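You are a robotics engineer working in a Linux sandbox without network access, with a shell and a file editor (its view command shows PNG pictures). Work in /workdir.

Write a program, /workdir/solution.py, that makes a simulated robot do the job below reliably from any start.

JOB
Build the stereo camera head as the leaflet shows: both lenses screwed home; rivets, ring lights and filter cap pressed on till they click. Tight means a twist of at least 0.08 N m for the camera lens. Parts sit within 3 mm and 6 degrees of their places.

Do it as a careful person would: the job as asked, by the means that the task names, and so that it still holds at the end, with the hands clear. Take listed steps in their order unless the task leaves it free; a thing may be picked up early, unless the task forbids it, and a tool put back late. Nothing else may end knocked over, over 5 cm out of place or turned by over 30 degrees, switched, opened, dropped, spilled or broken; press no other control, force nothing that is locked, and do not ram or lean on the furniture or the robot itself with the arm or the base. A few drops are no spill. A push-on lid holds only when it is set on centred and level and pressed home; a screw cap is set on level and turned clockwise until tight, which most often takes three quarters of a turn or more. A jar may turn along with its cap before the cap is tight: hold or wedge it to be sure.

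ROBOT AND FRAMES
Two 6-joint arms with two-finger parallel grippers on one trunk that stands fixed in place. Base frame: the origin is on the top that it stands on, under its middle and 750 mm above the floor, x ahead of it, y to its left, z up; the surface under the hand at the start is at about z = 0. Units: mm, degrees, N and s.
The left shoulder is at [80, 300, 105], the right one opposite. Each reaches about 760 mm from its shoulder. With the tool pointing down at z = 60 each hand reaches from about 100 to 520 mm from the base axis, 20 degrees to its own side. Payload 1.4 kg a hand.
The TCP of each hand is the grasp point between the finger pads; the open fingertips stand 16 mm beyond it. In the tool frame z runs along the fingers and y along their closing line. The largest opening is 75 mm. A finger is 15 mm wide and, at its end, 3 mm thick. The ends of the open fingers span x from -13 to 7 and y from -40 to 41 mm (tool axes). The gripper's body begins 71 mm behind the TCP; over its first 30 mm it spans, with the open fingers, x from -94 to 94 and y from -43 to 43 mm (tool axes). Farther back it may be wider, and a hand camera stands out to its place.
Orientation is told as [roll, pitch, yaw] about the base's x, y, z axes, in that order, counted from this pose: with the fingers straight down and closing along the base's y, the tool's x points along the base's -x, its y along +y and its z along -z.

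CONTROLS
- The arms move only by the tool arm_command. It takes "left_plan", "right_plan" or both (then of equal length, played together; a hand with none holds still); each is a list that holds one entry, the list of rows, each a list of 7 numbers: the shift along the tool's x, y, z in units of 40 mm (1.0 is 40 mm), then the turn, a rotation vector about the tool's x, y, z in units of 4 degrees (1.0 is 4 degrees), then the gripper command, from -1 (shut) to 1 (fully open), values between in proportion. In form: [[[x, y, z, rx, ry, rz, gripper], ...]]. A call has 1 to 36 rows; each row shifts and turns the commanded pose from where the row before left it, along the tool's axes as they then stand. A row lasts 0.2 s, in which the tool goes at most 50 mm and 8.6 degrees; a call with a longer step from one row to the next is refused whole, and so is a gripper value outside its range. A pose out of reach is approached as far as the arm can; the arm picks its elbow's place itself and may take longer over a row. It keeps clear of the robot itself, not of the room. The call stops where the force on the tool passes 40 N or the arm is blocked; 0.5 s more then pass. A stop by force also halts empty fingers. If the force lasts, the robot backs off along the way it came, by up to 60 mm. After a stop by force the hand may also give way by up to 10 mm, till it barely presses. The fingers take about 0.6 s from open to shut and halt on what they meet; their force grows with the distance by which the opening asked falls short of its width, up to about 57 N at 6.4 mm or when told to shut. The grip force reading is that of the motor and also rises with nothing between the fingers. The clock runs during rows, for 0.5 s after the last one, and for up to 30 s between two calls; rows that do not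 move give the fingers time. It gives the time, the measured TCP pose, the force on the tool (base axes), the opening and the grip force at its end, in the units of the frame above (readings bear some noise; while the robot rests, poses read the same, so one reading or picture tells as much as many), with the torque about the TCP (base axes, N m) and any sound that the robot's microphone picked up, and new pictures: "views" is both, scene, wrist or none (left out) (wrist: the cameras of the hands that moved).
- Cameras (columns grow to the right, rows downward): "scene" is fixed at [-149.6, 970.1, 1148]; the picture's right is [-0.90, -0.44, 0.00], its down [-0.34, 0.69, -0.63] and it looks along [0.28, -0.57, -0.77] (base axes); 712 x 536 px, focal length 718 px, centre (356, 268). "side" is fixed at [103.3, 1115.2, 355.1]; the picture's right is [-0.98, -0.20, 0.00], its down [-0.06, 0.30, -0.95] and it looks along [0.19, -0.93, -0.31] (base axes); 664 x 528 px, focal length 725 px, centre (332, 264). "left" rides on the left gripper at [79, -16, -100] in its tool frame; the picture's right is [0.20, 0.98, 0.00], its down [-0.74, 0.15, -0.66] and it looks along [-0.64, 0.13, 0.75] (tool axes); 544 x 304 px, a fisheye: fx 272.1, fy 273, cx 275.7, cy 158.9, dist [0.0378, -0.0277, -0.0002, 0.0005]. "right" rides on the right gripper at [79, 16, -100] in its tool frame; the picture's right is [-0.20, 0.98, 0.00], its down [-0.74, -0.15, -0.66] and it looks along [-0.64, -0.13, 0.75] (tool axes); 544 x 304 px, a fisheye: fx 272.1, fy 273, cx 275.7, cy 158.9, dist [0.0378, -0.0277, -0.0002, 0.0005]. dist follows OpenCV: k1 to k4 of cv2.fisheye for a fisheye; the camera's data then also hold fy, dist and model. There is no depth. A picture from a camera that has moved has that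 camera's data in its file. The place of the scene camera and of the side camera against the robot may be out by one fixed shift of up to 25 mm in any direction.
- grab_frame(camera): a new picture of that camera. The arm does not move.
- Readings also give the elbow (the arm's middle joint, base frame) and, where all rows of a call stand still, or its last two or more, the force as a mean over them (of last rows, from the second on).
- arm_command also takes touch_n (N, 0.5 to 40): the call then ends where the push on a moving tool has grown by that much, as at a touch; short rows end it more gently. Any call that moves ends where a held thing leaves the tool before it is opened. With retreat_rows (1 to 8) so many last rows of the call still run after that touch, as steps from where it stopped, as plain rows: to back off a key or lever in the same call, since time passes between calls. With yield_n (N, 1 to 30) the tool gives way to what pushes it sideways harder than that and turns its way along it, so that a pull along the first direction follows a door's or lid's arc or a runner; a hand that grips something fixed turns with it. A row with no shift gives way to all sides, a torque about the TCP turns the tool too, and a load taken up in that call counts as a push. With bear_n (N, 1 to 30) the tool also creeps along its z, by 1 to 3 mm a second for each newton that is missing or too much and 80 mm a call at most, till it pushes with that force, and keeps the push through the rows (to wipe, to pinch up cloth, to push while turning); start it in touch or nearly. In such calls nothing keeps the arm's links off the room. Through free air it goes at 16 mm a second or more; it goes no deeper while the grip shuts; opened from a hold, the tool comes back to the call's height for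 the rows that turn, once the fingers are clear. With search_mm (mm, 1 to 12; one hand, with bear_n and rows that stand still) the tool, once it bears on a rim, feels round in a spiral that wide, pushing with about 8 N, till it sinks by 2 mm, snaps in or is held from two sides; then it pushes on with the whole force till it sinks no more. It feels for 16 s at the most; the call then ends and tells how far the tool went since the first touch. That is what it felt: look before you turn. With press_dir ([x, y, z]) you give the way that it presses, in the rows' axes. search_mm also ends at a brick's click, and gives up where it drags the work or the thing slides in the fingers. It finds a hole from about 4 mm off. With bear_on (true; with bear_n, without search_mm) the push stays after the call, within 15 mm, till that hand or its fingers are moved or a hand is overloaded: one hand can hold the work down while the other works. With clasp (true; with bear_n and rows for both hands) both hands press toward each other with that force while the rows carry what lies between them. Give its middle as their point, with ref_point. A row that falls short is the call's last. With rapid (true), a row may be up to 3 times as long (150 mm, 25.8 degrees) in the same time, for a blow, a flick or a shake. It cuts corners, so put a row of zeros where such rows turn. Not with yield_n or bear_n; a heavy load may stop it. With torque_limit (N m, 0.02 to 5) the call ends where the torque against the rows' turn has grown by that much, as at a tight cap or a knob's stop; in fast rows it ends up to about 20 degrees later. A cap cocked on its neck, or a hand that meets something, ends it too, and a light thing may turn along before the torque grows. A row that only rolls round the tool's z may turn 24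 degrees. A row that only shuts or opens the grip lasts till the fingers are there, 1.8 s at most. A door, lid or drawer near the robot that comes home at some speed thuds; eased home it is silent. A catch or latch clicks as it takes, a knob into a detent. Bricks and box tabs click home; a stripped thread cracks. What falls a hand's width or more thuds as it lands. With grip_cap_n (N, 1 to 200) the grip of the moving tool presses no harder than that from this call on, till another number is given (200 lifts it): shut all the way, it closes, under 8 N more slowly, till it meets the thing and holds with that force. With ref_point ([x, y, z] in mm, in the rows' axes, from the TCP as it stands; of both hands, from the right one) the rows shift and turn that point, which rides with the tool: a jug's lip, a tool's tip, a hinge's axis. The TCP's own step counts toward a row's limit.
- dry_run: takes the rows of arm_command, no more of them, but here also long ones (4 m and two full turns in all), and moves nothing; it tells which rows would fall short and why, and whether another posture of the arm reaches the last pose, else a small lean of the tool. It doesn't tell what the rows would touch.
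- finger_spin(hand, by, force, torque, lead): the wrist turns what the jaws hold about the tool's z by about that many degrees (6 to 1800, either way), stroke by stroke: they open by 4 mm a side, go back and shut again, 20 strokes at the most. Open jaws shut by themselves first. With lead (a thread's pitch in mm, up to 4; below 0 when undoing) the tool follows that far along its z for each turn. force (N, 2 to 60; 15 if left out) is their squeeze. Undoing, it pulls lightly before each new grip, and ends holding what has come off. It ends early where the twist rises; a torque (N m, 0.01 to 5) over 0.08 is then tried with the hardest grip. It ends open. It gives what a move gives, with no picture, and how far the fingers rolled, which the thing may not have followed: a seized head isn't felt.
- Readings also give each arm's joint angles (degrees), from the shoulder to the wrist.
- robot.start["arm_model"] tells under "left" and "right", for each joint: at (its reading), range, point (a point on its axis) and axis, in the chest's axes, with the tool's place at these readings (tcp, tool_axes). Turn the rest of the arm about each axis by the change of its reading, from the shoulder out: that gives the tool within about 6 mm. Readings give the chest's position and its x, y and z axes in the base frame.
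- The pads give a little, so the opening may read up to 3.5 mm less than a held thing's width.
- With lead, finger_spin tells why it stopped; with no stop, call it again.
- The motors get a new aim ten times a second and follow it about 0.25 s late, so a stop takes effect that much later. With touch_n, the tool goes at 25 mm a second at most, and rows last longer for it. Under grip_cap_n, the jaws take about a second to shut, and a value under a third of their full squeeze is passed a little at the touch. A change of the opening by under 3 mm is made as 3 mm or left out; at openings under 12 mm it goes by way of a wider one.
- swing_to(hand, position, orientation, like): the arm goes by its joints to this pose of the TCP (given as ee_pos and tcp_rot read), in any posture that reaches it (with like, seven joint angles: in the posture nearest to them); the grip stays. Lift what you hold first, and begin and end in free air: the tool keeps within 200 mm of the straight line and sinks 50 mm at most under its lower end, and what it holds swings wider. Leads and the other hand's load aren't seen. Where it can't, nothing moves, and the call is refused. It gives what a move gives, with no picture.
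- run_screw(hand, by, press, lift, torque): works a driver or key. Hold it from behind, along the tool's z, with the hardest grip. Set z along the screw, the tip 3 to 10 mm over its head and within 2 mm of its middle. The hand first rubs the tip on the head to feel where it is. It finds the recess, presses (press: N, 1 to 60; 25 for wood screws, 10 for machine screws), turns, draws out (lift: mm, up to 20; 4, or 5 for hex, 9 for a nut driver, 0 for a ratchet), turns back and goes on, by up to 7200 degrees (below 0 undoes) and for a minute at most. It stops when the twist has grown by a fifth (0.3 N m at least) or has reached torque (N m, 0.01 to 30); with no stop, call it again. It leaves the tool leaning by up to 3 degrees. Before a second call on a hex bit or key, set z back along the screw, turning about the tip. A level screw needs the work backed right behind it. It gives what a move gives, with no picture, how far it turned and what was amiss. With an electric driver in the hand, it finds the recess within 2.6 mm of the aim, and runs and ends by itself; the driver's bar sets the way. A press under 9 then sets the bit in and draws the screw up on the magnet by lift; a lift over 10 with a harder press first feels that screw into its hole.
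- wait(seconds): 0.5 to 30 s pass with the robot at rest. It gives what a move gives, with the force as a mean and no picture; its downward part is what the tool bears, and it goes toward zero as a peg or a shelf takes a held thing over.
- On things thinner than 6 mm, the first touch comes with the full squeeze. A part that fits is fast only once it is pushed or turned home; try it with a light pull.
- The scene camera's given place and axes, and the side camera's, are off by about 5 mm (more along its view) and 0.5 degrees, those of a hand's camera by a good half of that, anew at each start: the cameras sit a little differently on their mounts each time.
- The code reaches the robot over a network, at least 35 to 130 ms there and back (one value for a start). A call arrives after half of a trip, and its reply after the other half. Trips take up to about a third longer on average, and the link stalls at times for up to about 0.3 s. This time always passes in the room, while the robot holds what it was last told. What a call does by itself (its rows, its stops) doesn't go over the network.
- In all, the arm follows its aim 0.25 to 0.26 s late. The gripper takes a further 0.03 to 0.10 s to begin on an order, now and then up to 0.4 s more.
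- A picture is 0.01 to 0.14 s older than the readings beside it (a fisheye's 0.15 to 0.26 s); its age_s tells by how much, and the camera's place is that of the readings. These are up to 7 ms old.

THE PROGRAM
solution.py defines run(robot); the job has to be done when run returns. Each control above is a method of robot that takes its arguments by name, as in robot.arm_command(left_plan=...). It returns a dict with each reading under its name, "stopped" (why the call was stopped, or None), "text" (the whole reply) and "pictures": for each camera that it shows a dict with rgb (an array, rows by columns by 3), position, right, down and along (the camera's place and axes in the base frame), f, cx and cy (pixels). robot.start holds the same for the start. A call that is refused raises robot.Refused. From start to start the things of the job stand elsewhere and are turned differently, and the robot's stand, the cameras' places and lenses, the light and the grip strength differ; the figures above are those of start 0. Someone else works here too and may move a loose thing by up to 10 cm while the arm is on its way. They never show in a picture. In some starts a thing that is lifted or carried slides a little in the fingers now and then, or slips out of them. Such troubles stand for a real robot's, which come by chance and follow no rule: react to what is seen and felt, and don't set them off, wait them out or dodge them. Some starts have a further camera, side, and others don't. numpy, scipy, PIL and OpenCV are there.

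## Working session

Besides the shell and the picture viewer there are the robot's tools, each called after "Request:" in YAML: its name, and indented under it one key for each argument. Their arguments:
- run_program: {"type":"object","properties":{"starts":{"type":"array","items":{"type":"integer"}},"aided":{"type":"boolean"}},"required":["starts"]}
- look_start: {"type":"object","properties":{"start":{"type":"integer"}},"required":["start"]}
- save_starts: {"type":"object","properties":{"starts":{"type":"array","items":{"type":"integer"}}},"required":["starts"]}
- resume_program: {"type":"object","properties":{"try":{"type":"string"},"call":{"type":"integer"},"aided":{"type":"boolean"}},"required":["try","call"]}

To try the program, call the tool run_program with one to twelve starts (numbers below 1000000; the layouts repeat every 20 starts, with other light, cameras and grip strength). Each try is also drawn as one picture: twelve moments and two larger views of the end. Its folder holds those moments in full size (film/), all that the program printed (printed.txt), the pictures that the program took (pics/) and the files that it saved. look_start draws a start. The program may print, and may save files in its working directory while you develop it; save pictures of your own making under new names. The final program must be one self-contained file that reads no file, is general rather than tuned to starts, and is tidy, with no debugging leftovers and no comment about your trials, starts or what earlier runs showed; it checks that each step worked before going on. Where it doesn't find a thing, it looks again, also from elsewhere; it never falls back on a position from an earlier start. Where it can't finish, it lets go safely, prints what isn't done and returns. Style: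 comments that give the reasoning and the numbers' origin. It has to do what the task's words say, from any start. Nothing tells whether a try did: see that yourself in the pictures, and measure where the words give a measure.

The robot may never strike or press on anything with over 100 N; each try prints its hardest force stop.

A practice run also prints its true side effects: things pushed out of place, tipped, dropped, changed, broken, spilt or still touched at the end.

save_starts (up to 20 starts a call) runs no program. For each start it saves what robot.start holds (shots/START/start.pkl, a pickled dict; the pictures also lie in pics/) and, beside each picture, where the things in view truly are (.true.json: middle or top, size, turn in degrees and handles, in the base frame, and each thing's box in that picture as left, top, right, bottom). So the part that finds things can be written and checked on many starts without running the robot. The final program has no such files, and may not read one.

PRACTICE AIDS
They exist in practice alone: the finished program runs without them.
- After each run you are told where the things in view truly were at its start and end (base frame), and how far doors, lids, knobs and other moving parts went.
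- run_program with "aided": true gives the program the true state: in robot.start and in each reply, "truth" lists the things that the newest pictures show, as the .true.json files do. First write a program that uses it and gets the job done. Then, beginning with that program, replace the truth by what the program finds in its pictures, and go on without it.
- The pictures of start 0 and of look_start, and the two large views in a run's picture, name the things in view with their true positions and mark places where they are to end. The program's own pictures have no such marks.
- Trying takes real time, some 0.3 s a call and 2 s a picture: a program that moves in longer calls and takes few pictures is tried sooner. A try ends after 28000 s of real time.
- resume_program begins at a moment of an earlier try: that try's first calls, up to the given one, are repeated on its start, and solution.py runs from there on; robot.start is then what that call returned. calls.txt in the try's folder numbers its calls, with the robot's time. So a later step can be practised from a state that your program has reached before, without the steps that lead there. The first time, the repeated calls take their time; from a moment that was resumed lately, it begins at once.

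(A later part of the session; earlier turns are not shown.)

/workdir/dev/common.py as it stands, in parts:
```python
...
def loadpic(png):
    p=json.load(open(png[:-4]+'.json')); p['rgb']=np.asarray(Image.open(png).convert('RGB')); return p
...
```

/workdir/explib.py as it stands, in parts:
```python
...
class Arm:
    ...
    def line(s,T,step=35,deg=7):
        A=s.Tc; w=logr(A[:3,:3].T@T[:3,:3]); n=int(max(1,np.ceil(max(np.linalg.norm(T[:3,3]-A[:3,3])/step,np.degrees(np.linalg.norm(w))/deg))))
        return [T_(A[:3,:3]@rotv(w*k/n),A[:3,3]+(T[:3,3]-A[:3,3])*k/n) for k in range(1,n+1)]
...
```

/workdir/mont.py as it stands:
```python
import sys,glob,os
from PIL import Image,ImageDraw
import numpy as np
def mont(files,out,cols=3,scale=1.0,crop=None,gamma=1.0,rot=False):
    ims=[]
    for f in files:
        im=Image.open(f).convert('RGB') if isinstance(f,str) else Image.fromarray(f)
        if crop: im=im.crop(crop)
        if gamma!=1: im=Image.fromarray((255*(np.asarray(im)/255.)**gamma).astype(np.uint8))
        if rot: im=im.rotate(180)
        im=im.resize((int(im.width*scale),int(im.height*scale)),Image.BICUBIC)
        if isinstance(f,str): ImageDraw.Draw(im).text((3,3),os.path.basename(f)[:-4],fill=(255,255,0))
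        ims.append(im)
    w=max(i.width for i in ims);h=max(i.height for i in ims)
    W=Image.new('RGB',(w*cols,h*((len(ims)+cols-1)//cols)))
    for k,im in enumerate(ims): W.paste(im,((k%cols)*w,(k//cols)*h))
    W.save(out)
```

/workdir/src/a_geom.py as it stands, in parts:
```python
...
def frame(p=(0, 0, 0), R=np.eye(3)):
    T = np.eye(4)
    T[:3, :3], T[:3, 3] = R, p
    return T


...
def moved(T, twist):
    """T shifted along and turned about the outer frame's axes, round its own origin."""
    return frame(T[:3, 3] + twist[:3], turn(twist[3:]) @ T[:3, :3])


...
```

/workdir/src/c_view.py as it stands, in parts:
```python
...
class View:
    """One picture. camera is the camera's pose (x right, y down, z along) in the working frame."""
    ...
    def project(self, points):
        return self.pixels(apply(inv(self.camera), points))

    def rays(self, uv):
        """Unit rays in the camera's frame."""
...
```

Request:
run_program:
  starts: [0,7,12,14]
  aided: true

```text
start 0: the program ran to its end; ended at 47 s after 32 calls; force stops 0; side effects: none; picture: runs/005_start0/film.png
truly, at the start (base frame, mm): camera housing middle [296.0, 160.0, 21.0], turned 28.0 degrees; dot projector middle [246.0, 643.0, 25.0], turned -94.0 degrees; face plate middle [398.0, 579.0, 28.0], turned 74.0 degrees; sensor board middle [306.0, 616.0, 18.0], turned -94.0 degrees; lens mount middle [242.0, 579.0, 17.0], turned -94.0 degrees; sensor board middle [301.0, 526.0, 18.0], turned -94.0 degrees; lens mount middle [238.0, 513.0, 17.0], turned -94.0 degrees; push rivet middle [270.0, -108.0, 21.0], turned -91.0 degrees; push rivet middle [269.0, -158.0, 21.0], turned -91.0 degrees; push rivet middle [269.0, -208.0, 21.0], turned -91.0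 degrees; push rivet middle [268.0, -258.0, 21.0], turned -91.0 degrees; camera lens middle [352.0, -124.0, 22.0], turned -91.0 degrees; camera lens middle [351.0, -190.0, 22.0], turned -91.0 degrees; ring light middle [418.0, -137.0, 10.0], turned -91.0 degrees; ring light middle [417.0, -233.0, 10.0], turned -91.0 degrees; filter cap middle [350.0, -252.0, 12.0], turned -91.0 degrees
truly, at the end (base frame, mm): camera housing middle [296.0, 160.0, 21.0], turned 28.0 degrees; dot projector middle [246.0, 643.0, 25.0], turned -94.0 degrees; face plate middle [398.0, 579.0, 28.0], turned 74.0 degrees; sensor board middle [306.0, 616.0, 18.0], turned -94.0 degrees; lens mount middle [242.0, 579.0, 17.0], turned -94.0 degrees; sensor board middle [301.0, 526.0, 18.0], turned -94.0 degrees; lens mount middle [238.0, 513.0, 17.0], turned -94.0 degrees; push rivet middle [270.0, -108.0, 21.0], turned -91.0 degrees; push rivet middle [269.0, -158.0, 21.0], turned -91.0 degrees; push rivet middle [269.0, -208.0, 21.0], turned -91.0 degrees; push rivet middle [268.0, -258.0, 21.0], turned -91.0 degrees; camera lens middle [352.0, -124.0, 22.0], turned -91.0 degrees; camera lens middle [351.0, -190.0, 22.0], turned -91.0 degrees; ring light middle [418.0, -137.0, 10.0], turned -91.0 degrees; ring light middle [417.0, -233.0, 10.0], turned -91.0 degrees; filter cap middle [350.0, -252.0, 12.0], turned -91.0 degrees
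 0.1  
f 15.7 p [171.1 197.6 109. ] dp [ 1.1 -2.4 -1. ] dq [-0.15  0.24 -0.01 -0.63 -0.3   0.15] F [0.2, -0.3, 0.5] w 25.0 0.1  
f 16.7 p [171.1 197.7 109. ] dp [ 1.1 -2.3 -1. ] dq [-0.17  0.22 -0.   -0.62 -0.3   0.13] F [0.8, -0.7, 0.0] w 25.0 0.0  
f 17.9 p [171.1 197.9 108.9] dp [ 1.1 -2.1 -1.1] dq [-0.28  0.25  0.01 -0.59 -0.38  0.02] F [0.6, 0.6, 0.3] w 0.0 43.8  
f 18.9 p [171.  197.9 108.9] dp [ 1.  -2.1 -1.1] dq [-0.25  0.23  0.01 -0.59 -0.38  0.05] F [-0.1, -0.2, 0.4] w 0.0 43.7  
f 20.1 p [170.6 170.   86.2] dp [0.6 0.  1.2] dq [-0.32 -0.41 -0.06  0.05 -0.27 -0.52] F [0.5, -0.1, 1.3] w 75.0 0.0  
s 22.3 p [ 183.4 -298.3  135.4] dp [3.4 1.7 0.4] dq [ 0.39  0.5  -0.43 -0.37 -0.2   0.39] F [0.5, 0.8, 0.5] w 75.0 0.1  
s 23.6 p [ 255.6 -249.9  126.1] dp [-4.4  0.1  1.1] dq [-0.05 -0.55  0.34  0.63 -0.49 -0.35] F [-0.7, -0.9, -0.6] w 75.0 0.1  
s 25.6 p [ 161.1 -217.8  134.3] dp [ 1.1  2.2 -0.7] dq [-0.26 -0.25  0.18 -0.72 -0.41  0.54] F [0.7, 0.7, 0.4] w 75.0 0.1  
f 28.0 p [ 149.2 -219.2   71.8] dp [-0.8  0.8  1.8] dq [-0.1   0.32 -0.58  0.49 -0.33  0.6 ] F [1.5, 1.2, 0.4] w 75.0 0.0  
f 29.2 p [ 148.7 -219.8   71.2] dp [-1.3  0.2  1.2] dq [-0.06  0.13 -0.34  0.45 -0.33  0.54] F [-0.3, 0.3, 0.6] w 50.0 0.1  
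f 30.2 p [ 148.7 -219.9   71.1] dp [-1.3  0.1  1.1] dq [-0.08  0.11 -0.31  0.43 -0.33  0.52] F [0.9, 0.0, 0.5] w 50.0 0.1  
f 31.4 p [ 148.7 -219.9   71.1] dp [-1.3  0.1  1.1] dq [-0.08  0.11 -0.31  0.43 -0.33  0.52] F [1.1, -0.6, 0.3] w 25.0 0.0  
f 32.3 p [ 148.6 -219.9   71.1] dp [-1.4  0.1  1.1] dq [-0.05  0.09 -0.3   0.44 -0.33  0.55] F [0.9, -0.1, 0.3] w 25.0 0.1  
f 33.5 p [ 148.6 -219.9   71.1] dp [-1.4  0.1  1.1] dq [ 0.01  0.18 -0.33  0.46 -0.27  0.61] F [-0.2, 0.8, 0.0] w 0.0 44.4  
f 34.5 p [ 148.6 -219.9   71. ] dp [-1.4  0.1  1. ] dq [ 0.01  0.19 -0.31  0.44 -0.27  0.61] F [-0.2, 1.6, 0.0] w 0.0 43.7  
f 36.3 p [ 149.  -218.5   88.1] dp [-1.   1.5 -1.9] dq [ 0.7  -0.2   0.49 -0.59 -0.07  0.1 ] F [-0.6, -0.8, -0.1] w 75.0 0.1  
f 38.5 p [165.4 -54.3  81.9] dp [ -4.6 -34.3   1.9] dq [ -1.84  -5.29   5.77  -0.09  -0.32 -11.24] F [-0.7, -1.6, -0.2] w 75.0 0.1  
f 39.9 p [170.1 190.7  75.1] dp [0.1 0.7 0.1] dq [ 0.31  0.48 -0.3   0.31  0.52  0.17] F [0.2, -0.6, 0.2] w 75.0 0.0  
f 41.9 p [169.5 -69.   80.2] dp [ -0.5 -29.    0.2] dq [ -3.53  -3.21   3.18   0.55  -0.15 -13.33] F [-0.1, 0.7, -0.2] w 75.0 0.0  
f 46.4 p [173.9 -88.5  80.3] dp [  3.9 -28.5   0.3] dq [ -1.82  -5.22   5.79  -0.05  -0.21 -10.32] F [0.9, 0.2, 0.4] w 75.0 0.0

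start 7: the program ran to its end; ended at 46 s after 32 calls; force stops 0; side effects: none; picture: runs/005_start7/film.png
truly, at the start (base frame, mm): camera housing middle [223.0, 98.0, 21.0], turned 91.0 degrees; dot projector middle [234.0, 572.0, 25.0], turned -90.0 degrees; face plate middle [310.0, 406.0, 24.0], turned 89.0 degrees; sensor board middle [296.0, 549.0, 18.0], turned -90.0 degrees; lens mount middle [234.0, 508.0, 17.0], turned -90.0 degrees; sensor board middle [295.0, 459.0, 19.0], turned -90.0 degrees; lens mount middle [233.0, 442.0, 17.0], turned -90.0 degrees; push rivet middle [265.0, -155.0, 21.0], turned -90.0 degrees; push rivet middle [265.0, -205.0, 21.0], turned -90.0 degrees; push rivet middle [265.0, -255.0, 21.0], turned -90.0 degrees; push rivet middle [265.0, -305.0, 21.0], turned -90.0 degrees; camera lens middle [347.0, -170.0, 22.0], turned -90.0 degrees; camera lens middle [347.0, -236.0, 22.0], turned -90.0 degrees; ring light middle [413.0, -182.0, 10.0], turned -90.0 degrees; ring light middle [413.0, -278.0, 10.0], turned -90.0 degrees; filter cap middle [347.0, -298.0, 12.0], turned -90.0 degrees
truly, at the end (base frame, mm): camera housing middle [223.0, 98.0, 21.0], turned 91.0 degrees; dot projector middle [234.0, 572.0, 25.0], turned -90.0 degrees; face plate middle [310.0, 406.0, 24.0], turned 89.0 degrees; sensor board middle [296.0, 549.0, 18.0], turned -90.0 degrees; lens mount middle [234.0, 508.0, 17.0], turned -90.0 degrees; sensor board middle [295.0, 459.0, 19.0], turned -90.0 degrees; lens mount middle [233.0, 442.0, 17.0], turned -90.0 degrees; push rivet middle [265.0, -155.0, 21.0], turned -90.0 degrees; push rivet middle [265.0, -205.0, 21.0], turned -90.0 degrees; push rivet middle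 [265.0, -255.0, 21.0], turned -90.0 degrees; push rivet middle [265.0, -305.0, 21.0], turned -90.0 degrees; camera lens middle [347.0, -170.0, 22.0], turned -90.0 degrees; camera lens middle [347.0, -236.0, 22.0], turned -90.0 degrees; ring light middle [413.0, -182.0, 10.0], turned -90.0 degrees; ring light middle [413.0, -278.0, 10.0], turned -90.0 degrees; filter cap middle [347.0, -298.0, 12.0], turned -90.0 degrees
49.9 0.1  
f 15.4 p [169.6 197.3 109.1] dp [-0.4 -2.7 -0.9] dq [ 0.12  0.34 -0.08 -0.4  -0.48  0.42] F [0.2, 0.0, 0.5] w 25.1 0.1  
f 16.3 p [169.6 197.3 109. ] dp [-0.4 -2.7 -1. ] dq [ 0.12  0.34 -0.06 -0.42 -0.48  0.42] F [1.1, -0.5, -0.2] w 25.1 0.1  
f 17.5 p [169.4 197.8 108.8] dp [-0.6 -2.2 -1.2] dq [ 0.09  0.21  0.07 -0.42 -0.48  0.29] F [0.1, -0.5, 1.1] w 0.0 40.3  
f 18.4 p [169.4 197.8 108.8] dp [-0.6 -2.2 -1.2] dq [ 0.09  0.21  0.07 -0.42 -0.48  0.29] F [1.0, -0.9, 0.4] w 0.0 40.9  
f 19.6 p [168.8 169.4  86.4] dp [-1.2 -0.6  1.4] dq [ 0.01 -0.5  -0.05  0.15 -0.49 -0.19] F [-0.3, 0.5, 0.9] w 75.0 0.1  
s 21.7 p [ 182.7 -298.3  135.7] dp [2.7 1.7 0.7] dq [ 0.14  0.07 -0.3  -0.37 -0.4   0.34] F [-0.1, -0.3, 0.5] w 75.0 0.1  
s 23.1 p [ 255.  -249.4  123.9] dp [-5.   0.6 -1.1] dq [-0.06 -0.6   0.9   0.19 -0.61  0.04] F [-1.0, -0.1, -1.2] w 75.0 0.1  
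s 25.0 p [ 162.9 -217.2  136. ] dp [2.9 2.8 1. ] dq [-0.64  0.19 -0.48 -0.5  -0.61  0.06] F [1.5, 0.9, 0.4] w 75.0 0.0  
f 27.4 p [ 149.  -220.1   72. ] dp [-1.  -0.1  2. ] dq [-0.44  0.23 -0.58  0.7  -0.49  0.36] F [0.4, 0.1, 0.4] w 75.0 0.1  
f 28.6 p [ 149.  -220.1   71.9] dp [-1.  -0.1  1.9] dq [-0.39  0.21 -0.55  0.68 -0.49  0.21] F [-0.6, -1.0, -0.1] w 49.9 0.1  
f 29.5 p [ 149.  -220.1   71.9] dp [-1.  -0.1  1.9] dq [-0.39  0.21 -0.55  0.68 -0.49  0.21] F [0.9, 0.2, 0.5] w 49.9 0.1  
f 30.7 p [ 149.  -220.1   71.9] dp [-1.  -0.1  1.9] dq [-0.39  0.21 -0.55  0.68 -0.49  0.21] F [0.7, -0.3, 0.3] w 25.1 0.1  
f 31.6 p [ 149.  -220.1   71.9] dp [-1.  -0.1  1.9] dq [-0.39  0.21 -0.55  0.68 -0.49  0.21] F [0.1, 0.4, 0.9] w 25.1 0.1  
f 32.8 p [ 149.  -220.1   71.8] dp [-1.  -0.1  1.8] dq [-0.39  0.22 -0.53  0.66 -0.49  0.21] F [1.0, 0.6, 1.2] w 0.0 40.1  
f 33.7 p [ 148.9 -220.1   71.8] dp [-1.1 -0.1  1.8] dq [-0.36  0.2  -0.52  0.67 -0.49  0.24] F [1.0, 0.9, -0.4] w 0.0 40.3  
f 35.5 p [ 149.  -219.2   87.9] dp [-1.   0.8 -2.1] dq [ 0.41  0.14  0.42 -0.41 -0.17 -0.09] F [-0.7, -0.1, -1.2] w 74.5 0.1  
f 37.6 p [166.9 -51.7  82.2] dp [ -3.1 -31.7   2.2] dq [ -1.85  -4.63   4.98   0.2   -0.2  -10.36] F [0.2, -2.2, 0.7] w 74.5 0.1  
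f 39.1 p [169.7 190.8  75.2] dp [-0.3  0.8  0.2] dq [ 0.71  0.16 -0.17  0.22  0.91  0.71] F [0.5, -0.4, 0.2] w 75.0 0.0  
f 41.1 p [169.1 -65.5  81.7] dp [ -0.9 -25.5   1.7] dq [ -3.02  -2.82   2.45   0.88  -0.16 -12.12] F [-0.1, 1.0, 0.3] w 74.5 0.0  
f 45.5 p [173.9 -86.2  81.1] dp [  3.9 -26.2   1.1] dq [-1.62 -4.94  5.29 -0.03  0.02 -9.22] F [1.0, 0.3, 0.2] w 74.5 0.0

start 12: the program ran to its end; ended at 47 s after 32 calls; force stops 0; side effects: none; picture: runs/005_start12/film.png
truly, at the start (base frame, mm): camera housing middle [226.0, 144.0, 21.0], turned 20.0 degrees; dot projector middle [242.0, 591.0, 25.0], turned -89.0 degrees; face plate middle [405.0, 563.0, 27.0], turned -109.0 degrees; sensor board middle [304.0, 568.0, 18.0], turned -89.0 degrees; lens mount middle [243.0, 527.0, 17.0], turned -89.0 degrees; sensor board middle [305.0, 478.0, 18.0], turned -89.0 degrees; lens mount middle [243.0, 461.0, 17.0], turned -89.0 degrees; push rivet middle [271.0, -113.0, 21.0], turned -91.0 degrees; push rivet middle [270.0, -163.0, 21.0], turned -91.0 degrees; push rivet middle [268.0, -213.0, 21.0], turned -91.0 degrees; push rivet middle [267.0, -263.0, 21.0], turned -91.0 degrees; camera lens middle [353.0, -130.0, 22.0], turned -91.0 degrees; camera lens middle [351.0, -196.0, 22.0], turned -91.0 degrees; ring light middle [418.0, -144.0, 10.0], turned -91.0 degrees; ring light middle [416.0, -240.0, 10.0], turned -91.0 degrees; filter cap middle [349.0, -258.0, 12.0], turned -91.0 degrees
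truly, at the end (base frame, mm): camera housing middle [226.0, 144.0, 21.0], turned 20.0 degrees; dot projector middle [242.0, 591.0, 25.0], turned -89.0 degrees; face plate middle [405.0, 563.0, 27.0], turned -109.0 degrees; sensor board middle [304.0, 568.0, 18.0], turned -89.0 degrees; lens mount middle [243.0, 527.0, 17.0], turned -89.0 degrees; sensor board middle [305.0, 478.0, 18.0], turned -89.0 degrees; lens mount middle [243.0, 461.0, 17.0], turned -89.0 degrees; push rivet middle [271.0, -113.0, 21.0], turned -91.0 degrees; push rivet middle [270.0, -163.0, 21.0], turned -91.0 degrees; push rivet middle [268.0, -213.0, 21.0], turned -91.0 degrees; push rivet middle [267.0, -263.0, 21.0], turned -91.0 degrees; camera lens middle [353.0, -130.0, 22.0], turned -91.0 degrees; camera lens middle [351.0, -196.0, 22.0], turned -91.0 degrees; ring light middle [418.0, -144.0, 10.0], turned -91.0 degrees; ring light middle [416.0, -240.0, 10.0], turned -91.0 degrees; filter cap middle [349.0, -258.0, 12.0], turned -91.0 degrees
, 0.8] w 50.0 0.1  
f 15.6 p [171.3 198.4 109.4] dp [ 1.3 -1.6 -0.6] dq [-0.19  0.12 -0.01 -0.49 -0.16 -0.09] F [0.9, -0.2, 1.0] w 25.0 0.1  
f 16.6 p [171.2 198.4 109.4] dp [ 1.2 -1.6 -0.6] dq [-0.16  0.11 -0.   -0.48 -0.16 -0.06] F [0.8, 0.6, 0.1] w 25.0 0.1  
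f 17.8 p [171.1 198.3 109.3] dp [ 1.1 -1.7 -0.7] dq [-0.1   0.1   0.03 -0.51 -0.16 -0.1 ] F [0.1, 0.3, 0.3] w 0.0 38.8  
f 18.8 p [171.1 198.3 109.3] dp [ 1.1 -1.7 -0.7] dq [-0.1   0.1   0.03 -0.51 -0.16 -0.1 ] F [0.7, -0.5, -0.1] w 0.0 38.6  
f 19.9 p [169.7 173.   88. ] dp [-0.3  3.   3. ] dq [-0.47 -1.1   0.05  0.72 -0.22 -0.97] F [0.0, 0.0, 1.7] w 75.0 0.0  
s 22.2 p [ 185.2 -298.6  135.9] dp [5.2 1.4 0.9] dq [ 0.11  0.82 -0.75 -0.47 -0.4   0.01] F [0.4, 1.3, 1.0] w 75.0 0.0  
s 23.6 p [ 256.4 -248.2  124. ] dp [-3.6  1.8 -1. ] dq [ 0.17 -0.15  0.49  0.24 -0.63  0.07] F [-0.6, -0.2, -0.9] w 75.0 0.2  
s 25.6 p [ 163.2 -218.4  135.2] dp [3.2 1.6 0.2] dq [-0.94  0.06 -0.21 -0.63 -0.51 -0.14] F [0.3, -0.2, 0.8] w 75.0 0.1  
f 27.9 p [ 148.5 -221.3   71.5] dp [-1.5 -1.3  1.5] dq [-0.35 -0.07 -0.29  0.73 -0.35  0.25] F [0.5, -0.1, 0.7] w 75.0 0.1  
f 29.1 p [ 148.4 -221.3   71.6] dp [-1.6 -1.3  1.6] dq [-0.21 -0.02 -0.32  0.79 -0.29  0.19] F [-0.4, -0.3, 0.0] w 50.0 0.1  
f 30.1 p [ 148.4 -221.3   71.5] dp [-1.6 -1.3  1.5] dq [-0.21 -0.02 -0.3   0.77 -0.29  0.19] F [-0.2, 0.7, 0.0] w 50.0 0.1  
f 31.3 p [ 148.8 -221.2   71.5] dp [-1.2 -1.2  1.5] dq [-0.26 -0.1  -0.27  0.69 -0.27  0.04] F [0.1, 1.3, 0.5] w 25.0 0.1  
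f 32.3 p [ 148.8 -221.2   71.5] dp [-1.2 -1.2  1.5] dq [-0.26 -0.1  -0.27  0.69 -0.27  0.04] F [-0.3, 0.1, -0.4] w 25.0 0.1  
f 33.8 p [ 148.6 -221.    71.5] dp [-1.4 -1.   1.5] dq [-0.13 -0.1  -0.27  0.69 -0.27  0.07] F [0.2, 0.1, 0.0] w 0.0 38.8  
f 34.8 p [ 148.5 -221.    71.5] dp [-1.5 -1.   1.5] dq [-0.1  -0.12 -0.26  0.69 -0.27  0.1 ] F [0.1, -0.6, 0.9] w 0.0 38.5  
f 36.6 p [ 149.2 -219.5   85.9] dp [-0.8  0.5 -4.1] dq [ 0.37 -0.07  0.96 -0.93 -0.22 -0.63] F [-0.2, 0.8, 0.2] w 75.0 0.0  
f 39.0 p [167.4 -48.6  81.4] dp [ -2.6 -28.6   1.4] dq [-1.79 -4.08  4.56  0.13 -0.29 -9.09] F [-1.6, -1.9, -0.6] w 75.0 0.0  
f 40.4 p [171.7 192.3  75.1] dp [1.7 2.3 0.1] dq [-0.71  0.75 -0.44  0.54  0.2  -0.69] F [0.9, -1.0, 0.1] w 75.0 0.1  
f 42.4 p [170.4 -60.5  83.1] dp [  0.4 -20.5   3.1] dq [ -2.66  -2.3    1.62   0.89  -0.19 -10.56] F [0.6, 0.9, 0.7] w 75.0 0.0  
f 46.9 p [173.3 -81.5  82. ] dp [  3.3 -21.5   2. ] dq [-1.37 -3.99  4.06  0.32 -0.18 -8.07] F [0.0, -0.2, -0.6] w 75.0 0.0

start 14: the program ran to its end; ended at 46 s after 32 calls; force stops 0; side effects: none; picture: runs/005_start14/film.png
truly, at the start (base frame, mm): camera housing middle [228.0, 288.0, 21.0], turned -110.0 degrees; dot projector middle [245.0, 658.0, 25.0], turned -90.0 degrees; face plate middle [332.0, 512.0, 27.0], turned -92.0 degrees; sensor board middle [307.0, 635.0, 18.0], turned -90.0 degrees; lens mount middle [245.0, 594.0, 17.0], turned -90.0 degrees; sensor board middle [307.0, 545.0, 19.0], turned -90.0 degrees; lens mount middle [245.0, 528.0, 17.0], turned -90.0 degrees; push rivet middle [267.0, -54.0, 21.0], turned -88.0 degrees; push rivet middle [269.0, -104.0, 21.0], turned -88.0 degrees; push rivet middle [271.0, -154.0, 21.0], turned -88.0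 degrees; push rivet middle [273.0, -204.0, 21.0], turned -88.0 degrees; camera lens middle [350.0, -65.0, 22.0], turned -88.0 degrees; camera lens middle [352.0, -131.0, 22.0], turned -88.0 degrees; ring light middle [416.0, -75.0, 10.0], turned -88.0 degrees; ring light middle [420.0, -171.0, 10.0], turned -88.0 degrees; filter cap middle [355.0, -193.0, 12.0], turned -88.0 degrees
truly, at the end (base frame, mm): camera housing middle [228.0, 288.0, 21.0], turned -110.0 degrees; dot projector middle [245.0, 658.0, 25.0], turned -90.0 degrees; face plate middle [332.0, 512.0, 27.0], turned -92.0 degrees; sensor board middle [307.0, 635.0, 18.0], turned -90.0 degrees; lens mount middle [245.0, 594.0, 17.0], turned -90.0 degrees; lens mount middle [245.0, 528.0, 17.0], turned -90.0 degrees; push rivet middle [267.0, -54.0, 21.0], turned -88.0 degrees; push rivet middle [269.0, -104.0, 21.0], turned -88.0 degrees; push rivet middle [271.0, -154.0, 21.0], turned -88.0 degrees; push rivet middle [273.0, -204.0, 21.0], turned -88.0 degrees; camera lens middle [350.0, -65.0, 22.0], turned -88.0 degrees; camera lens middle [352.0, -131.0, 22.0], turned -88.0 degrees; ring light middle [416.0, -75.0, 10.0], turned -88.0 degrees; ring light middle [420.0, -171.0, 10.0], turned -88.0 degrees; filter cap middle [355.0, -193.0, 12.0], turned -88.0 degrees; lens tray middle [340.0, -126.0, 11.0], turned -88.0 degrees
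] w 50.0 0.0  
f 15.6 p [171.4 196.8 109.6] dp [ 1.4 -3.2 -0.4] dq [-0.2   0.65 -0.39 -0.45 -0.4   0.3 ] F [1.4, -1.0, -0.4] w 25.1 0.0  
f 16.5 p [171.4 196.8 109.6] dp [ 1.4 -3.2 -0.4] dq [-0.2   0.65 -0.39 -0.45 -0.4   0.3 ] F [0.5, -0.6, 0.8] w 25.1 0.1  
f 17.7 p [171.4 196.9 109.6] dp [ 1.4 -3.1 -0.4] dq [-0.22  0.63 -0.38 -0.44 -0.4   0.28] F [0.7, -0.4, 0.9] w 0.0 46.0  
f 18.7 p [171.3 196.9 109.6] dp [ 1.3 -3.1 -0.4] dq [-0.19  0.61 -0.37 -0.44 -0.4   0.31] F [0.6, 0.1, -0.1] w 0.0 45.9  
f 19.9 p [170.4 169.7  87.5] dp [ 0.4 -0.3  2.5] dq [-0.42 -0.62 -0.25  0.25 -0.52 -0.71] F [0.3, 1.4, 0.1] w 75.0 0.1  
s 22.0 p [ 183.5 -298.3  135.9] dp [3.5 1.7 0.9] dq [-0.04  0.63 -0.6  -0.23 -0.6   0.06] F [0.1, 0.9, 0.6] w 75.0 0.1  
s 23.4 p [ 254.8 -249.6  124.5] dp [-5.2  0.4 -0.5] dq [-0.17 -0.58  0.76  0.37 -0.82 -0.47] F [-0.9, -0.4, -0.8] w 75.0 0.0  
s 25.4 p [ 162.6 -215.7  135.9] dp [2.6 4.3 0.9] dq [-0.24  0.63 -0.67 -0.45 -0.71  0.26] F [1.2, 0.2, 2.1] w 75.0 0.0  
f 27.7 p [ 148.3 -219.5   72. ] dp [-1.7  0.5  2. ] dq [-0.23  0.48 -0.69  0.76 -0.6   0.67] F [0.4, 0.9, 0.2] w 75.0 0.1  
f 28.9 p [ 148.4 -219.4   72.2] dp [-1.6  0.6  2.2] dq [-0.07  0.15 -0.6   0.72 -0.55  0.33] F [1.0, 0.9, 0.9] w 50.0 0.0  
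f 29.9 p [ 148.3 -219.5   72.2] dp [-1.7  0.5  2.2] dq [-0.15  0.18 -0.61  0.76 -0.63  0.25] F [0.1, 0.8, 0.6] w 50.0 0.1  
f 31.1 p [ 148.2 -219.3   72.1] dp [-1.8  0.7  2.1] dq [ 0.04  0.13 -0.57  0.7  -0.55  0.33] F [0.4, 0.0, 0.3] w 25.1 0.0  
f 32.0 p [ 148.2 -219.3   72.1] dp [-1.8  0.7  2.1] dq [ 0.04  0.13 -0.57  0.7  -0.55  0.33] F [0.8, -0.3, 0.5] w 25.1 0.0  
f 33.2 p [ 148.  -219.3   72.1] dp [-2.   0.7  2.1] dq [ 0.03  0.15 -0.58  0.75 -0.63  0.23] F [-0.3, -0.8, 0.3] w 0.0 46.0  
f 34.2 p [ 148.  -219.3   72.1] dp [-2.   0.7  2.1] dq [ 0.1   0.24 -0.61  0.77 -0.57  0.29] F [-0.1, 0.9, 1.0] w 0.0 46.3  
f 36.0 p [ 149.2 -219.2   87.8] dp [-0.8  0.8 -2.2] dq [ 0.23 -0.23  0.58 -0.59 -0.27 -0.17] F [-1.4, 0.2, -0.8] w 75.0 0.1  
f 38.1 p [164.7 -51.9  82.7] dp [ -5.3 -31.9   2.7] dq [ -1.63  -5.04   5.33   0.09  -0.46 -10.43] F [-1.2, -1.3, -0.2] w 75.0 0.2  
f 39.5 p [170.  190.9  75.3] dp [0.  0.9 0.3] dq [ 0.33  0.01 -0.11  0.19  0.6   0.39] F [0.2, -0.2, -0.6] w 75.0 0.1  
f 41.5 p [168.4 -67.7  81.2] dp [ -1.6 -27.7   1.2] dq [ -3.29  -3.14   2.91   0.86  -0.35 -12.6 ] F [0.0, 0.2, 0.6] w 75.0 0.1  
f 46.0 p [172.7 -86.4  81.2] dp [  2.7 -26.4   1.2] dq [-1.47 -4.93  5.28  0.18 -0.22 -9.67] F [1.1, -0.2, 0.9] w 75.0 0.0
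```

```bash
cd /workdir; ls -lt --time-style=full-iso runs/*/solution.py runs/*/printed.txt | head -8; tail -8 runs/005_start0/printed.txt | cut -c1-200
```

```text
-rw-r--r-- 1 agent agent  3466 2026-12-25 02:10:12.070429627 +0000 runs/005_start0/printed.txt
-rw-r--r-- 1 agent agent  3456 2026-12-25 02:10:11.670917732 +0000 runs/005_start12/printed.txt
-rw-r--r-- 1 agent agent  3459 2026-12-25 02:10:11.665550006 +0000 runs/005_start7/printed.txt
-rw-r--r-- 1 agent agent  3459 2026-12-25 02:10:11.269549989 +0000 runs/005_start14/printed.txt
-rw-r--r-- 1 agent agent  4561 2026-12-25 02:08:45.435766122 +0000 runs/005_start0/solution.py
-rw-r--r-- 1 agent agent  4561 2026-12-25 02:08:45.263032228 +0000 runs/005_start7/solution.py
-rw-r--r-- 1 agent agent  4561 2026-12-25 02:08:43.832594645 +0000 runs/005_start12/solution.py
-rw-r--r-- 1 agent agent  4561 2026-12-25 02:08:43.697549538 +0000 runs/005_start14/solution.py
f 32.3 p [ 148.6 -219.9   71.1] dp [-1.4  0.1  1.1] dq [-0.05  0.09 -0.3   0.44 -0.33  0.55] F [0.9, -0.1, 0.3] w 25.0 0.1  
f 33.5 p [ 148.6 -219.9   71.1] dp [-1.4  0.1  1.1] dq [ 0.01  0.18 -0.33  0.46 -0.27  0.61] F [-0.2, 0.8, 0.0] w 0.0 44.4  
f 34.5 p [ 148.6 -219.9   71. ] dp [-1.4  0.1  1. ] dq [ 0.01  0.19 -0.31  0.44 -0.27  0.61] F [-0.2, 1.6, 0.0] w 0.0 43.7  
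f 36.3 p [ 149.  -218.5   88.1] dp [-1.   1.5 -1.9] dq [ 0.7  -0.2   0.49 -0.59 -0.07  0.1 ] F [-0.6, -0.8, -0.1] w 75.0 0.1  
f 38.5 p [165.4 -54.3  81.9] dp [ -4.6 -34.3   1.9] dq [ -1.84  -5.29   5.77  -0.09  -0.32 -11.24] F [-0.7, -1.6, -0.2] w 75.0 0.1  
f 39.9 p [170.1 190.7  75.1] dp [0.1 0.7 0.1] dq [ 0.31  0.48 -0.3   0.31  0.52  0.17] F [0.2, -0.6, 0.2] w 75.0 0.0  
f 41.9 p [169.5 -69.   80.2] dp [ -0.5 -29.    0.2] dq [ -3.53  -3.21   3.18   0.55  -0.15 -13.33] F [-0.1, 0.7, -0.2] w 75.0 0.0  
f 46.4 p [173.9 -88.5  80.3] dp [  3.9 -28.5   0.3] dq [ -1.82  -5.22   5.79  -0.05  -0.21 -10.32] F [0.9, 0.2, 0.4] w 75.0 0.0  
```

```bash
cd /workdir
python3 -c "
from mont import *
f=sorted(glob.glob('runs/005_start0/pics/*_left.png'))[1:]+sorted(glob.glob('runs/005_start0/pics/*_right.png'))[1:]
mont(f,'tmp/a.png',4,0.8,gamma=0.7)"
```

```text
(no output)
```

View /workdir/tmp/a.png

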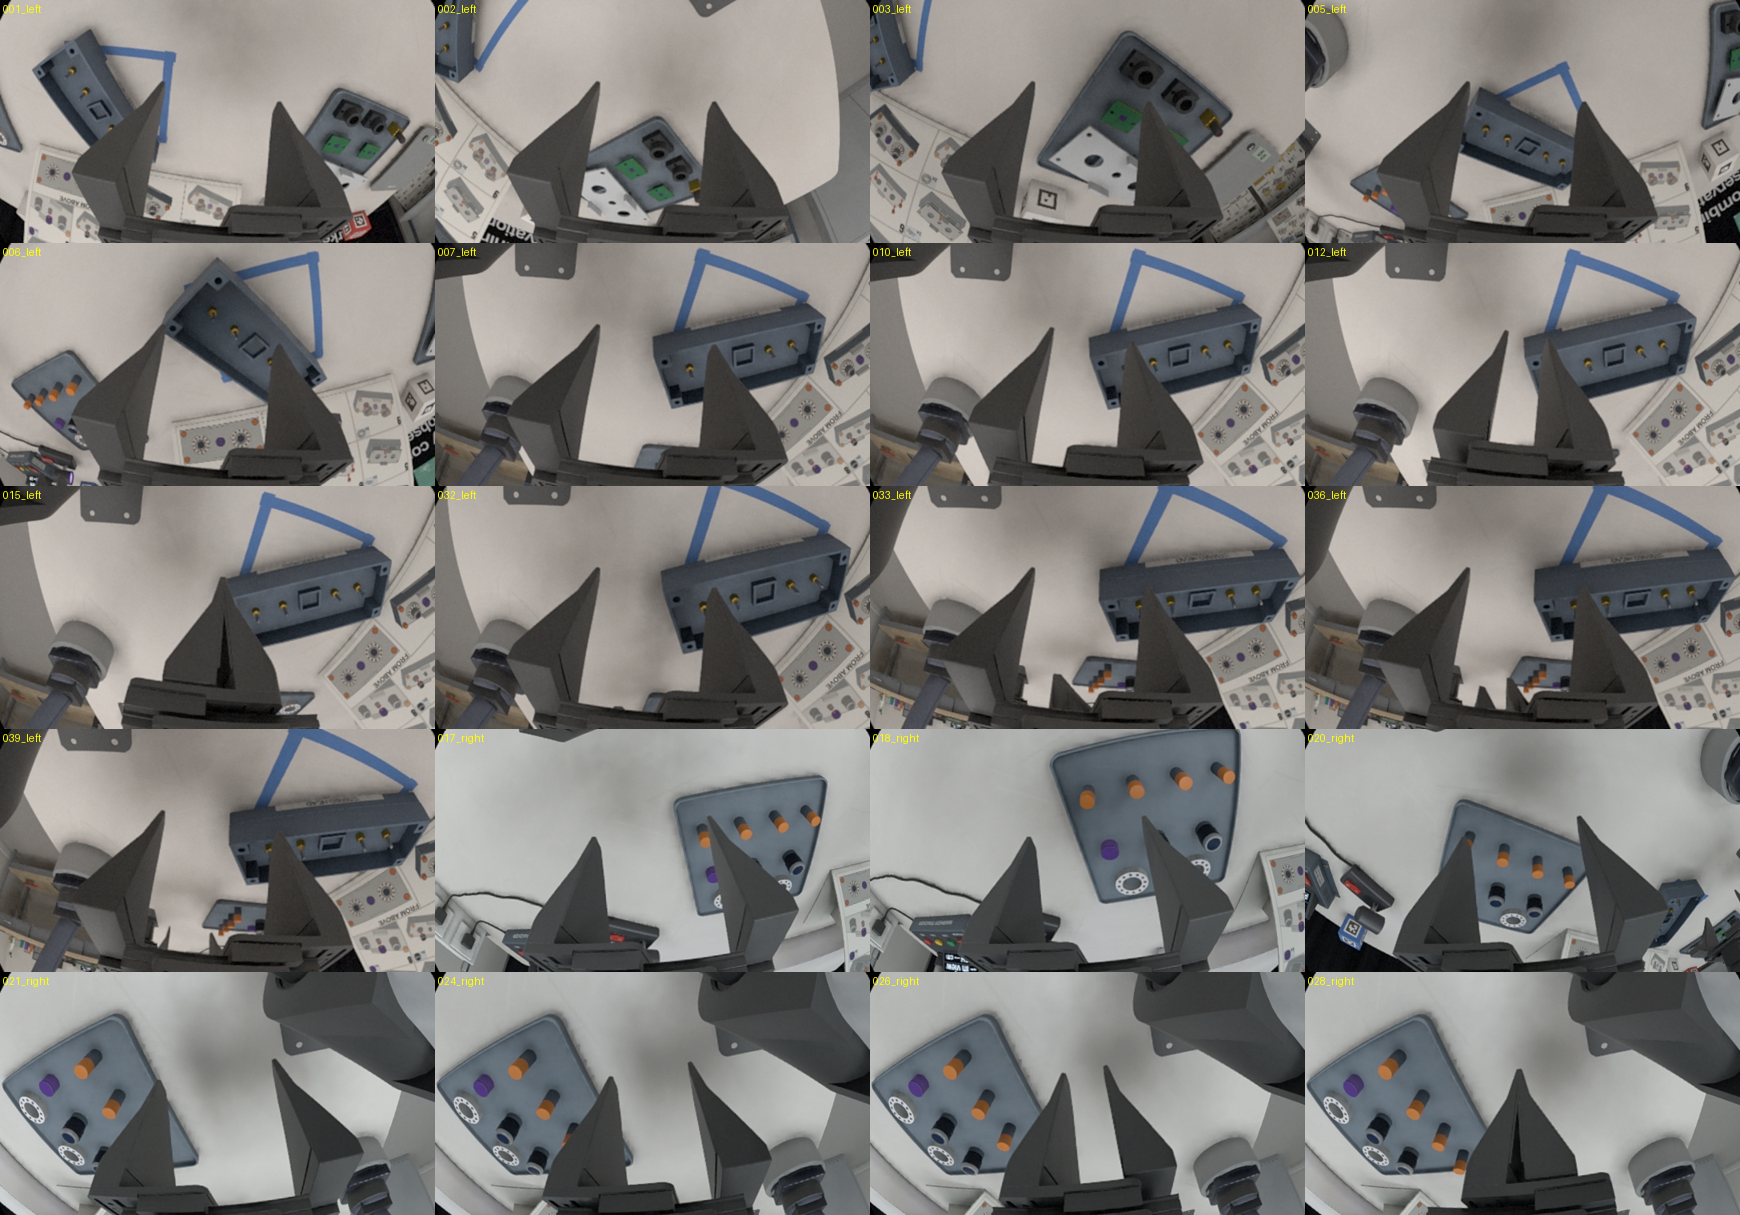

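```bash
cd /workdir; python3 -c "
from mont import *
import cv2
out=[]
for n in ['021','026']:
    im=np.asarray(Image.open(f'runs/005_start0/pics/{n}_right.png').convert('RGB')).astype(float)
    im=np.clip((im-15)/75,0,1)*255
    x0,y0,s=100,100,4
    im=cv2.resize(im[y0:,x0:470].astype(np.uint8),None,fx=s,fy=s,interpolation=cv2.INTER_CUBIC)
    for x in range(100,470,20): cv2.line(im,((x-x0)*s+2,0),((x-x0)*s+2,10),(255,0,0)); cv2.putText(im,str(x),((x-x0)*s-10,24),0,0.4,(255,0,0))
    for y in range(120,304,20): cv2.line(im,(0,(y-y0)*s+2),(10,(y-y0)*s+2),(255,0,0)); cv2.putText(im,str(y),(12,(y-y0)*s+6),0,0.4,(255,0,0))
    out.append(im)
mont(out,'tmp/a.png',1)
a=[np.asarray(Image.open(f).convert('RGB').crop(b).resize((600,600),Image.BICUBIC)) for f,b in [('shots/4/pics/000_side.png',(380,170,540,330)),('shots/0/pics/000_side.png',(110,110,270,270)),('shots/9/pics/000_scene.png',(80,160,240,320))]]
mont(a,'tmp/b.png',3,0.85,gamma=0.55)
"
```

```text
(no output)
```

View /workdir/tmp/a.png

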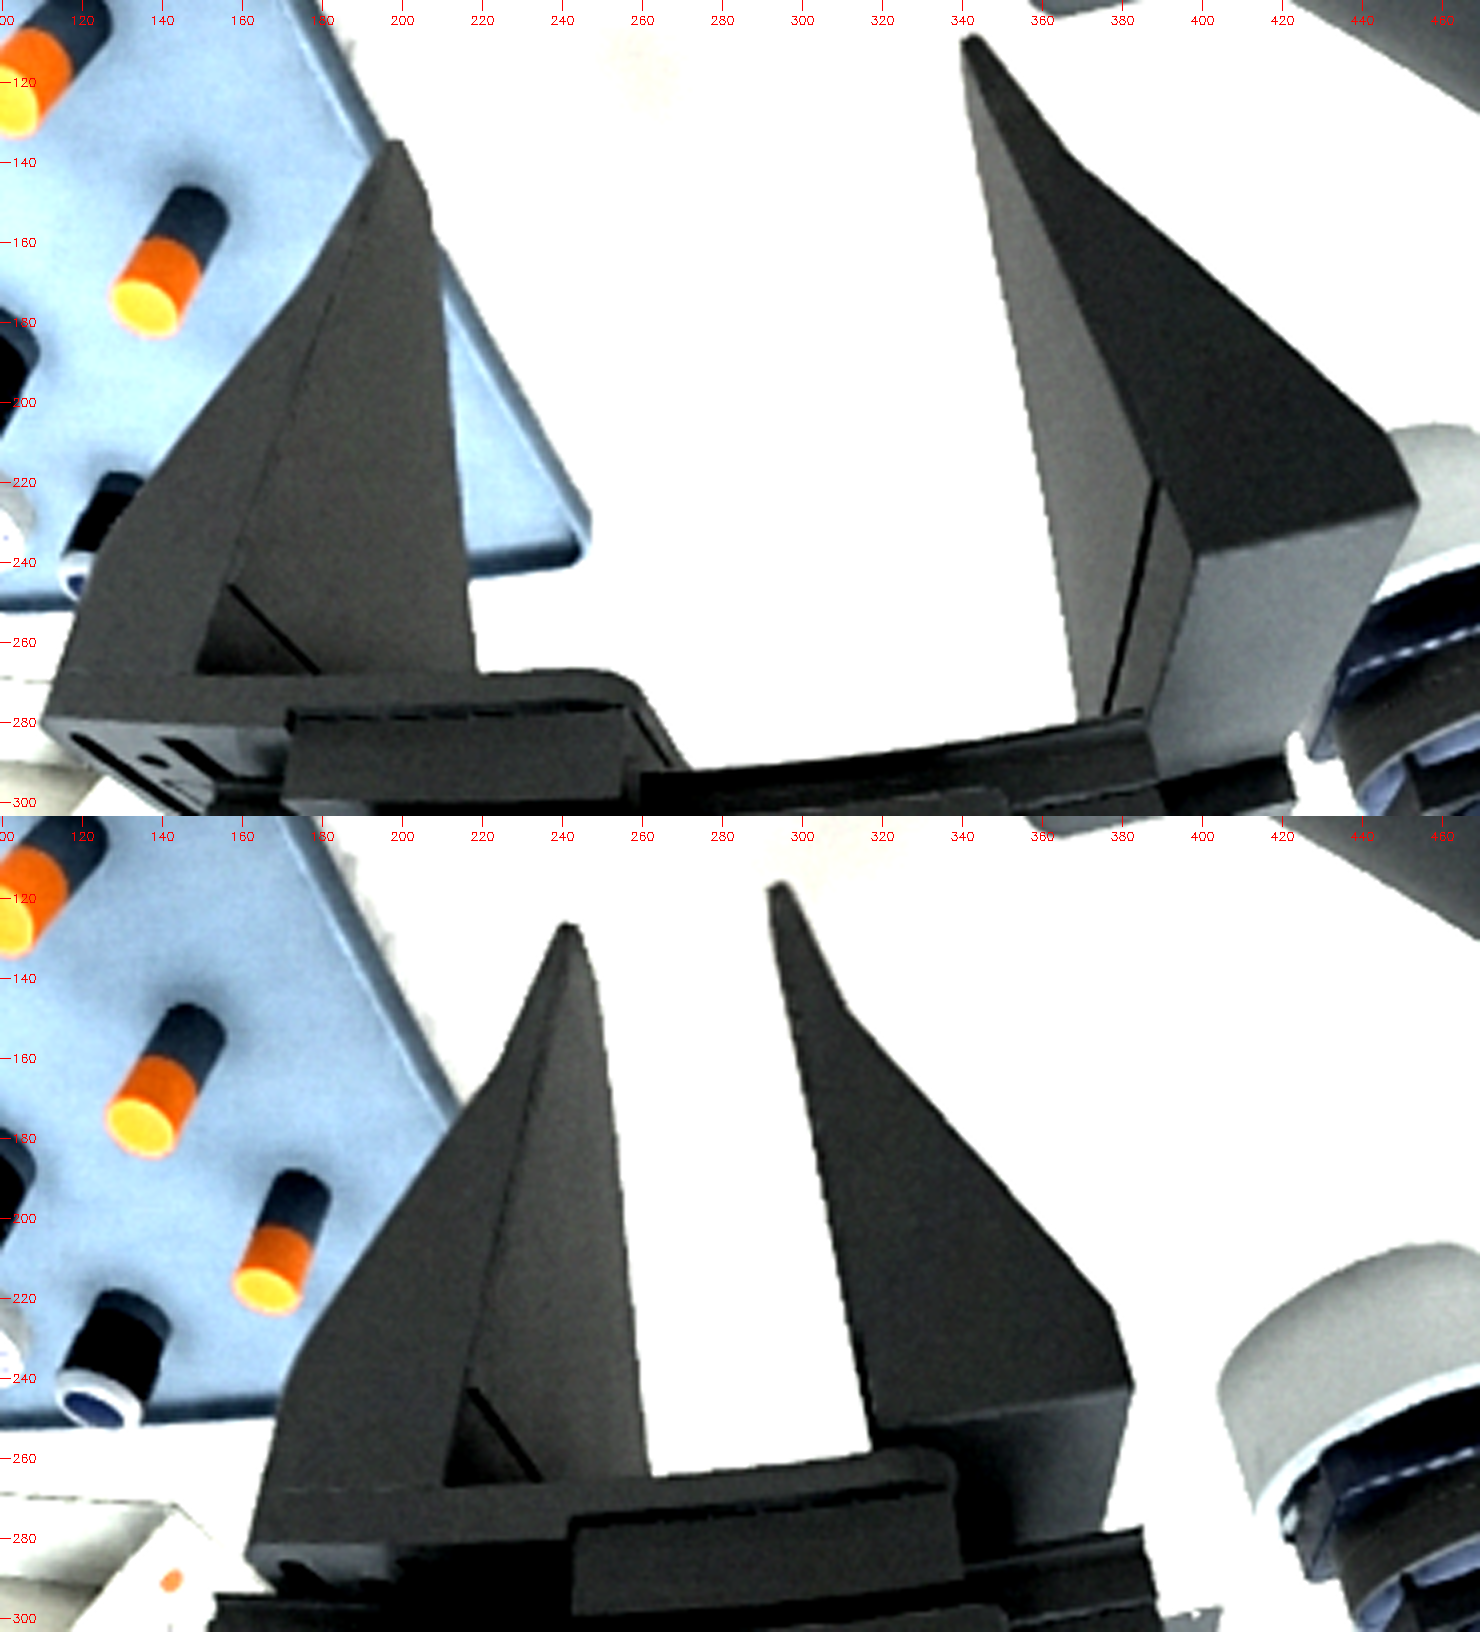

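View /workdir/tmp/b.png

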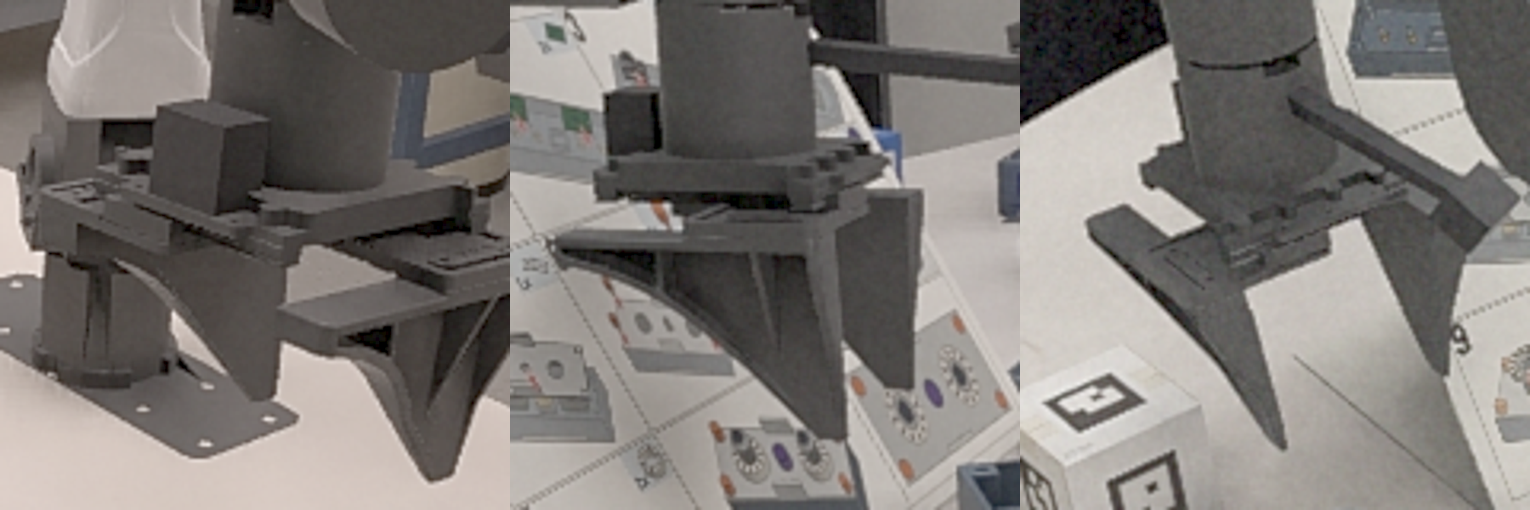

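```bash
cd /workdir/dev; cat > f1.py <<'EOF'
from common import *
from scipy.optimize import least_squares
v=View(loadpic('/workdir/runs/005_start0/pics/021_right.png'))
def mount(h):
    s=1 if h=='left' else -1
    R=np.c_[[0.203*s,0.979,0],[-0.739,0.153*s,-0.657],[-0.643,0.133*s,0.754]]
    return frame([78.7,-16.2*s,-100],Rotation.from_matrix(R).as_matrix())
obs={(1,75):dict(A=(340.5,109),A2=(345,108),K=(367.5,139),C=(447,208),D=(454,225.5),E=(398.5,238)),
(1,25):dict(A=(291.5,117),A2=(296,116),K=(311.5,148.5),C=(377,222),D=(382.5,242.5),E=(318,253)),
(-1,75):dict(A2=(196,134.5),A=(200,134.5),B=(206.5,149),K=(177,169),C=(131,228.5),D=(123.5,243)),
(-1,25):dict(A2=(239.5,126.5),A=(243.5,126.5),B=(248.5,142),K=(224.5,162),C=(175.5,233.5),D=(170,248))}
names=['A','A2','B','K','C','D','E']
x0=np.array([[4,0,16],[4,3,16],[-5,0,16],[5,6,-5],[8,20,-40],[8,22,-50],[8,0,-50]],float)
def res(x):
    v.camera=moved(mount('right'),x[:6]); P=dict(zip(names,x[6:].reshape(-1,3))); r=[x[:6]/[2,2,2,.3,.3,.3]*0.5,[P['B'][1]-P['A'][1],P['B'][2]-P['A'][2]]]
    for (s,w),o in obs.items():
        for k,uv in o.items():
            r.append(v.project(P[k]*[1,s,1]+[0,s*w/2,0])-uv)
    return np.concatenate(r)
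if __name__=='__main__':
  s=least_squares(res,np.r_[np.zeros(6),x0.ravel()]); print(s.x[:6]); print(dict(zip(names,s.x[6:].reshape(-1,3)))); print(res(s.x))
  for (sg,w,uv) in[(1,75,(368,280)),(-1,75,(218.5,268)),(-1,25,(262,264)),(-1,75,(211.5,180)),(-1,75,(149,266)),(-1,25,(210.5,266)),(-1,75,(157,246)),(1,75,(388.5,220))]:
    d=v.rays(np.array(uv))@v.camera[:3,:3].T; o=v.camera[:3,3]; print(uv,o+d*(sg*w/2-o[1])/d[1])
EOF
python3 f1.py
```

```text
[-0.   11.47 -0.    4.09 -0.    1.72]
{'A': array([11.44, -1.59,  5.62]), 'A2': array([11.79,  0.42,  5.52]), 'B': array([ 1.11, -0.68,  5.68]), 'K': array([  7.16,   6.45, -13.45]), 'C': array([ -4.3 ,  29.37, -43.24]), 'D': array([ -4.16,  29.67, -51.45]), 'E': array([  4.55,   7.69, -58.54])}
[-0.    2.87 -0.    6.82 -0.01  2.87  0.91  0.06  3.61  0.91  3.45  0.77  2.66  1.98 -4.3   0.4  -3.65  0.76  0.41  2.76 -1.3   0.85 -1.67  0.68 -1.46  0.5   1.62 -3.68  0.88 -5.19 -0.24 -2.81 -0.42 -0.93 -0.66 -1.15
 -1.04 -0.05  0.42 -1.74  0.    4.96  0.7   4.8   1.79 -1.15  1.99 -1.35  1.4   0.01  0.25 -1.35 -2.6  -0.04 -3.37  1.55]
(368, 280) [-32.95  37.5  -54.65]
(218.5, 268) [-43.91 -37.5  -39.66]
(262, 264) [-41.31 -12.5  -38.89]
(211.5, 180) [-14.17 -37.5   -2.37]
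(149, 266) [  7.78 -37.5  -65.47]
(210.5, 266) [  8.59 -12.5  -64.83]
(157, 246) [  7.3  -37.5  -56.75]
(388.5, 220) [ 32.43  37.5  -69.09]
```

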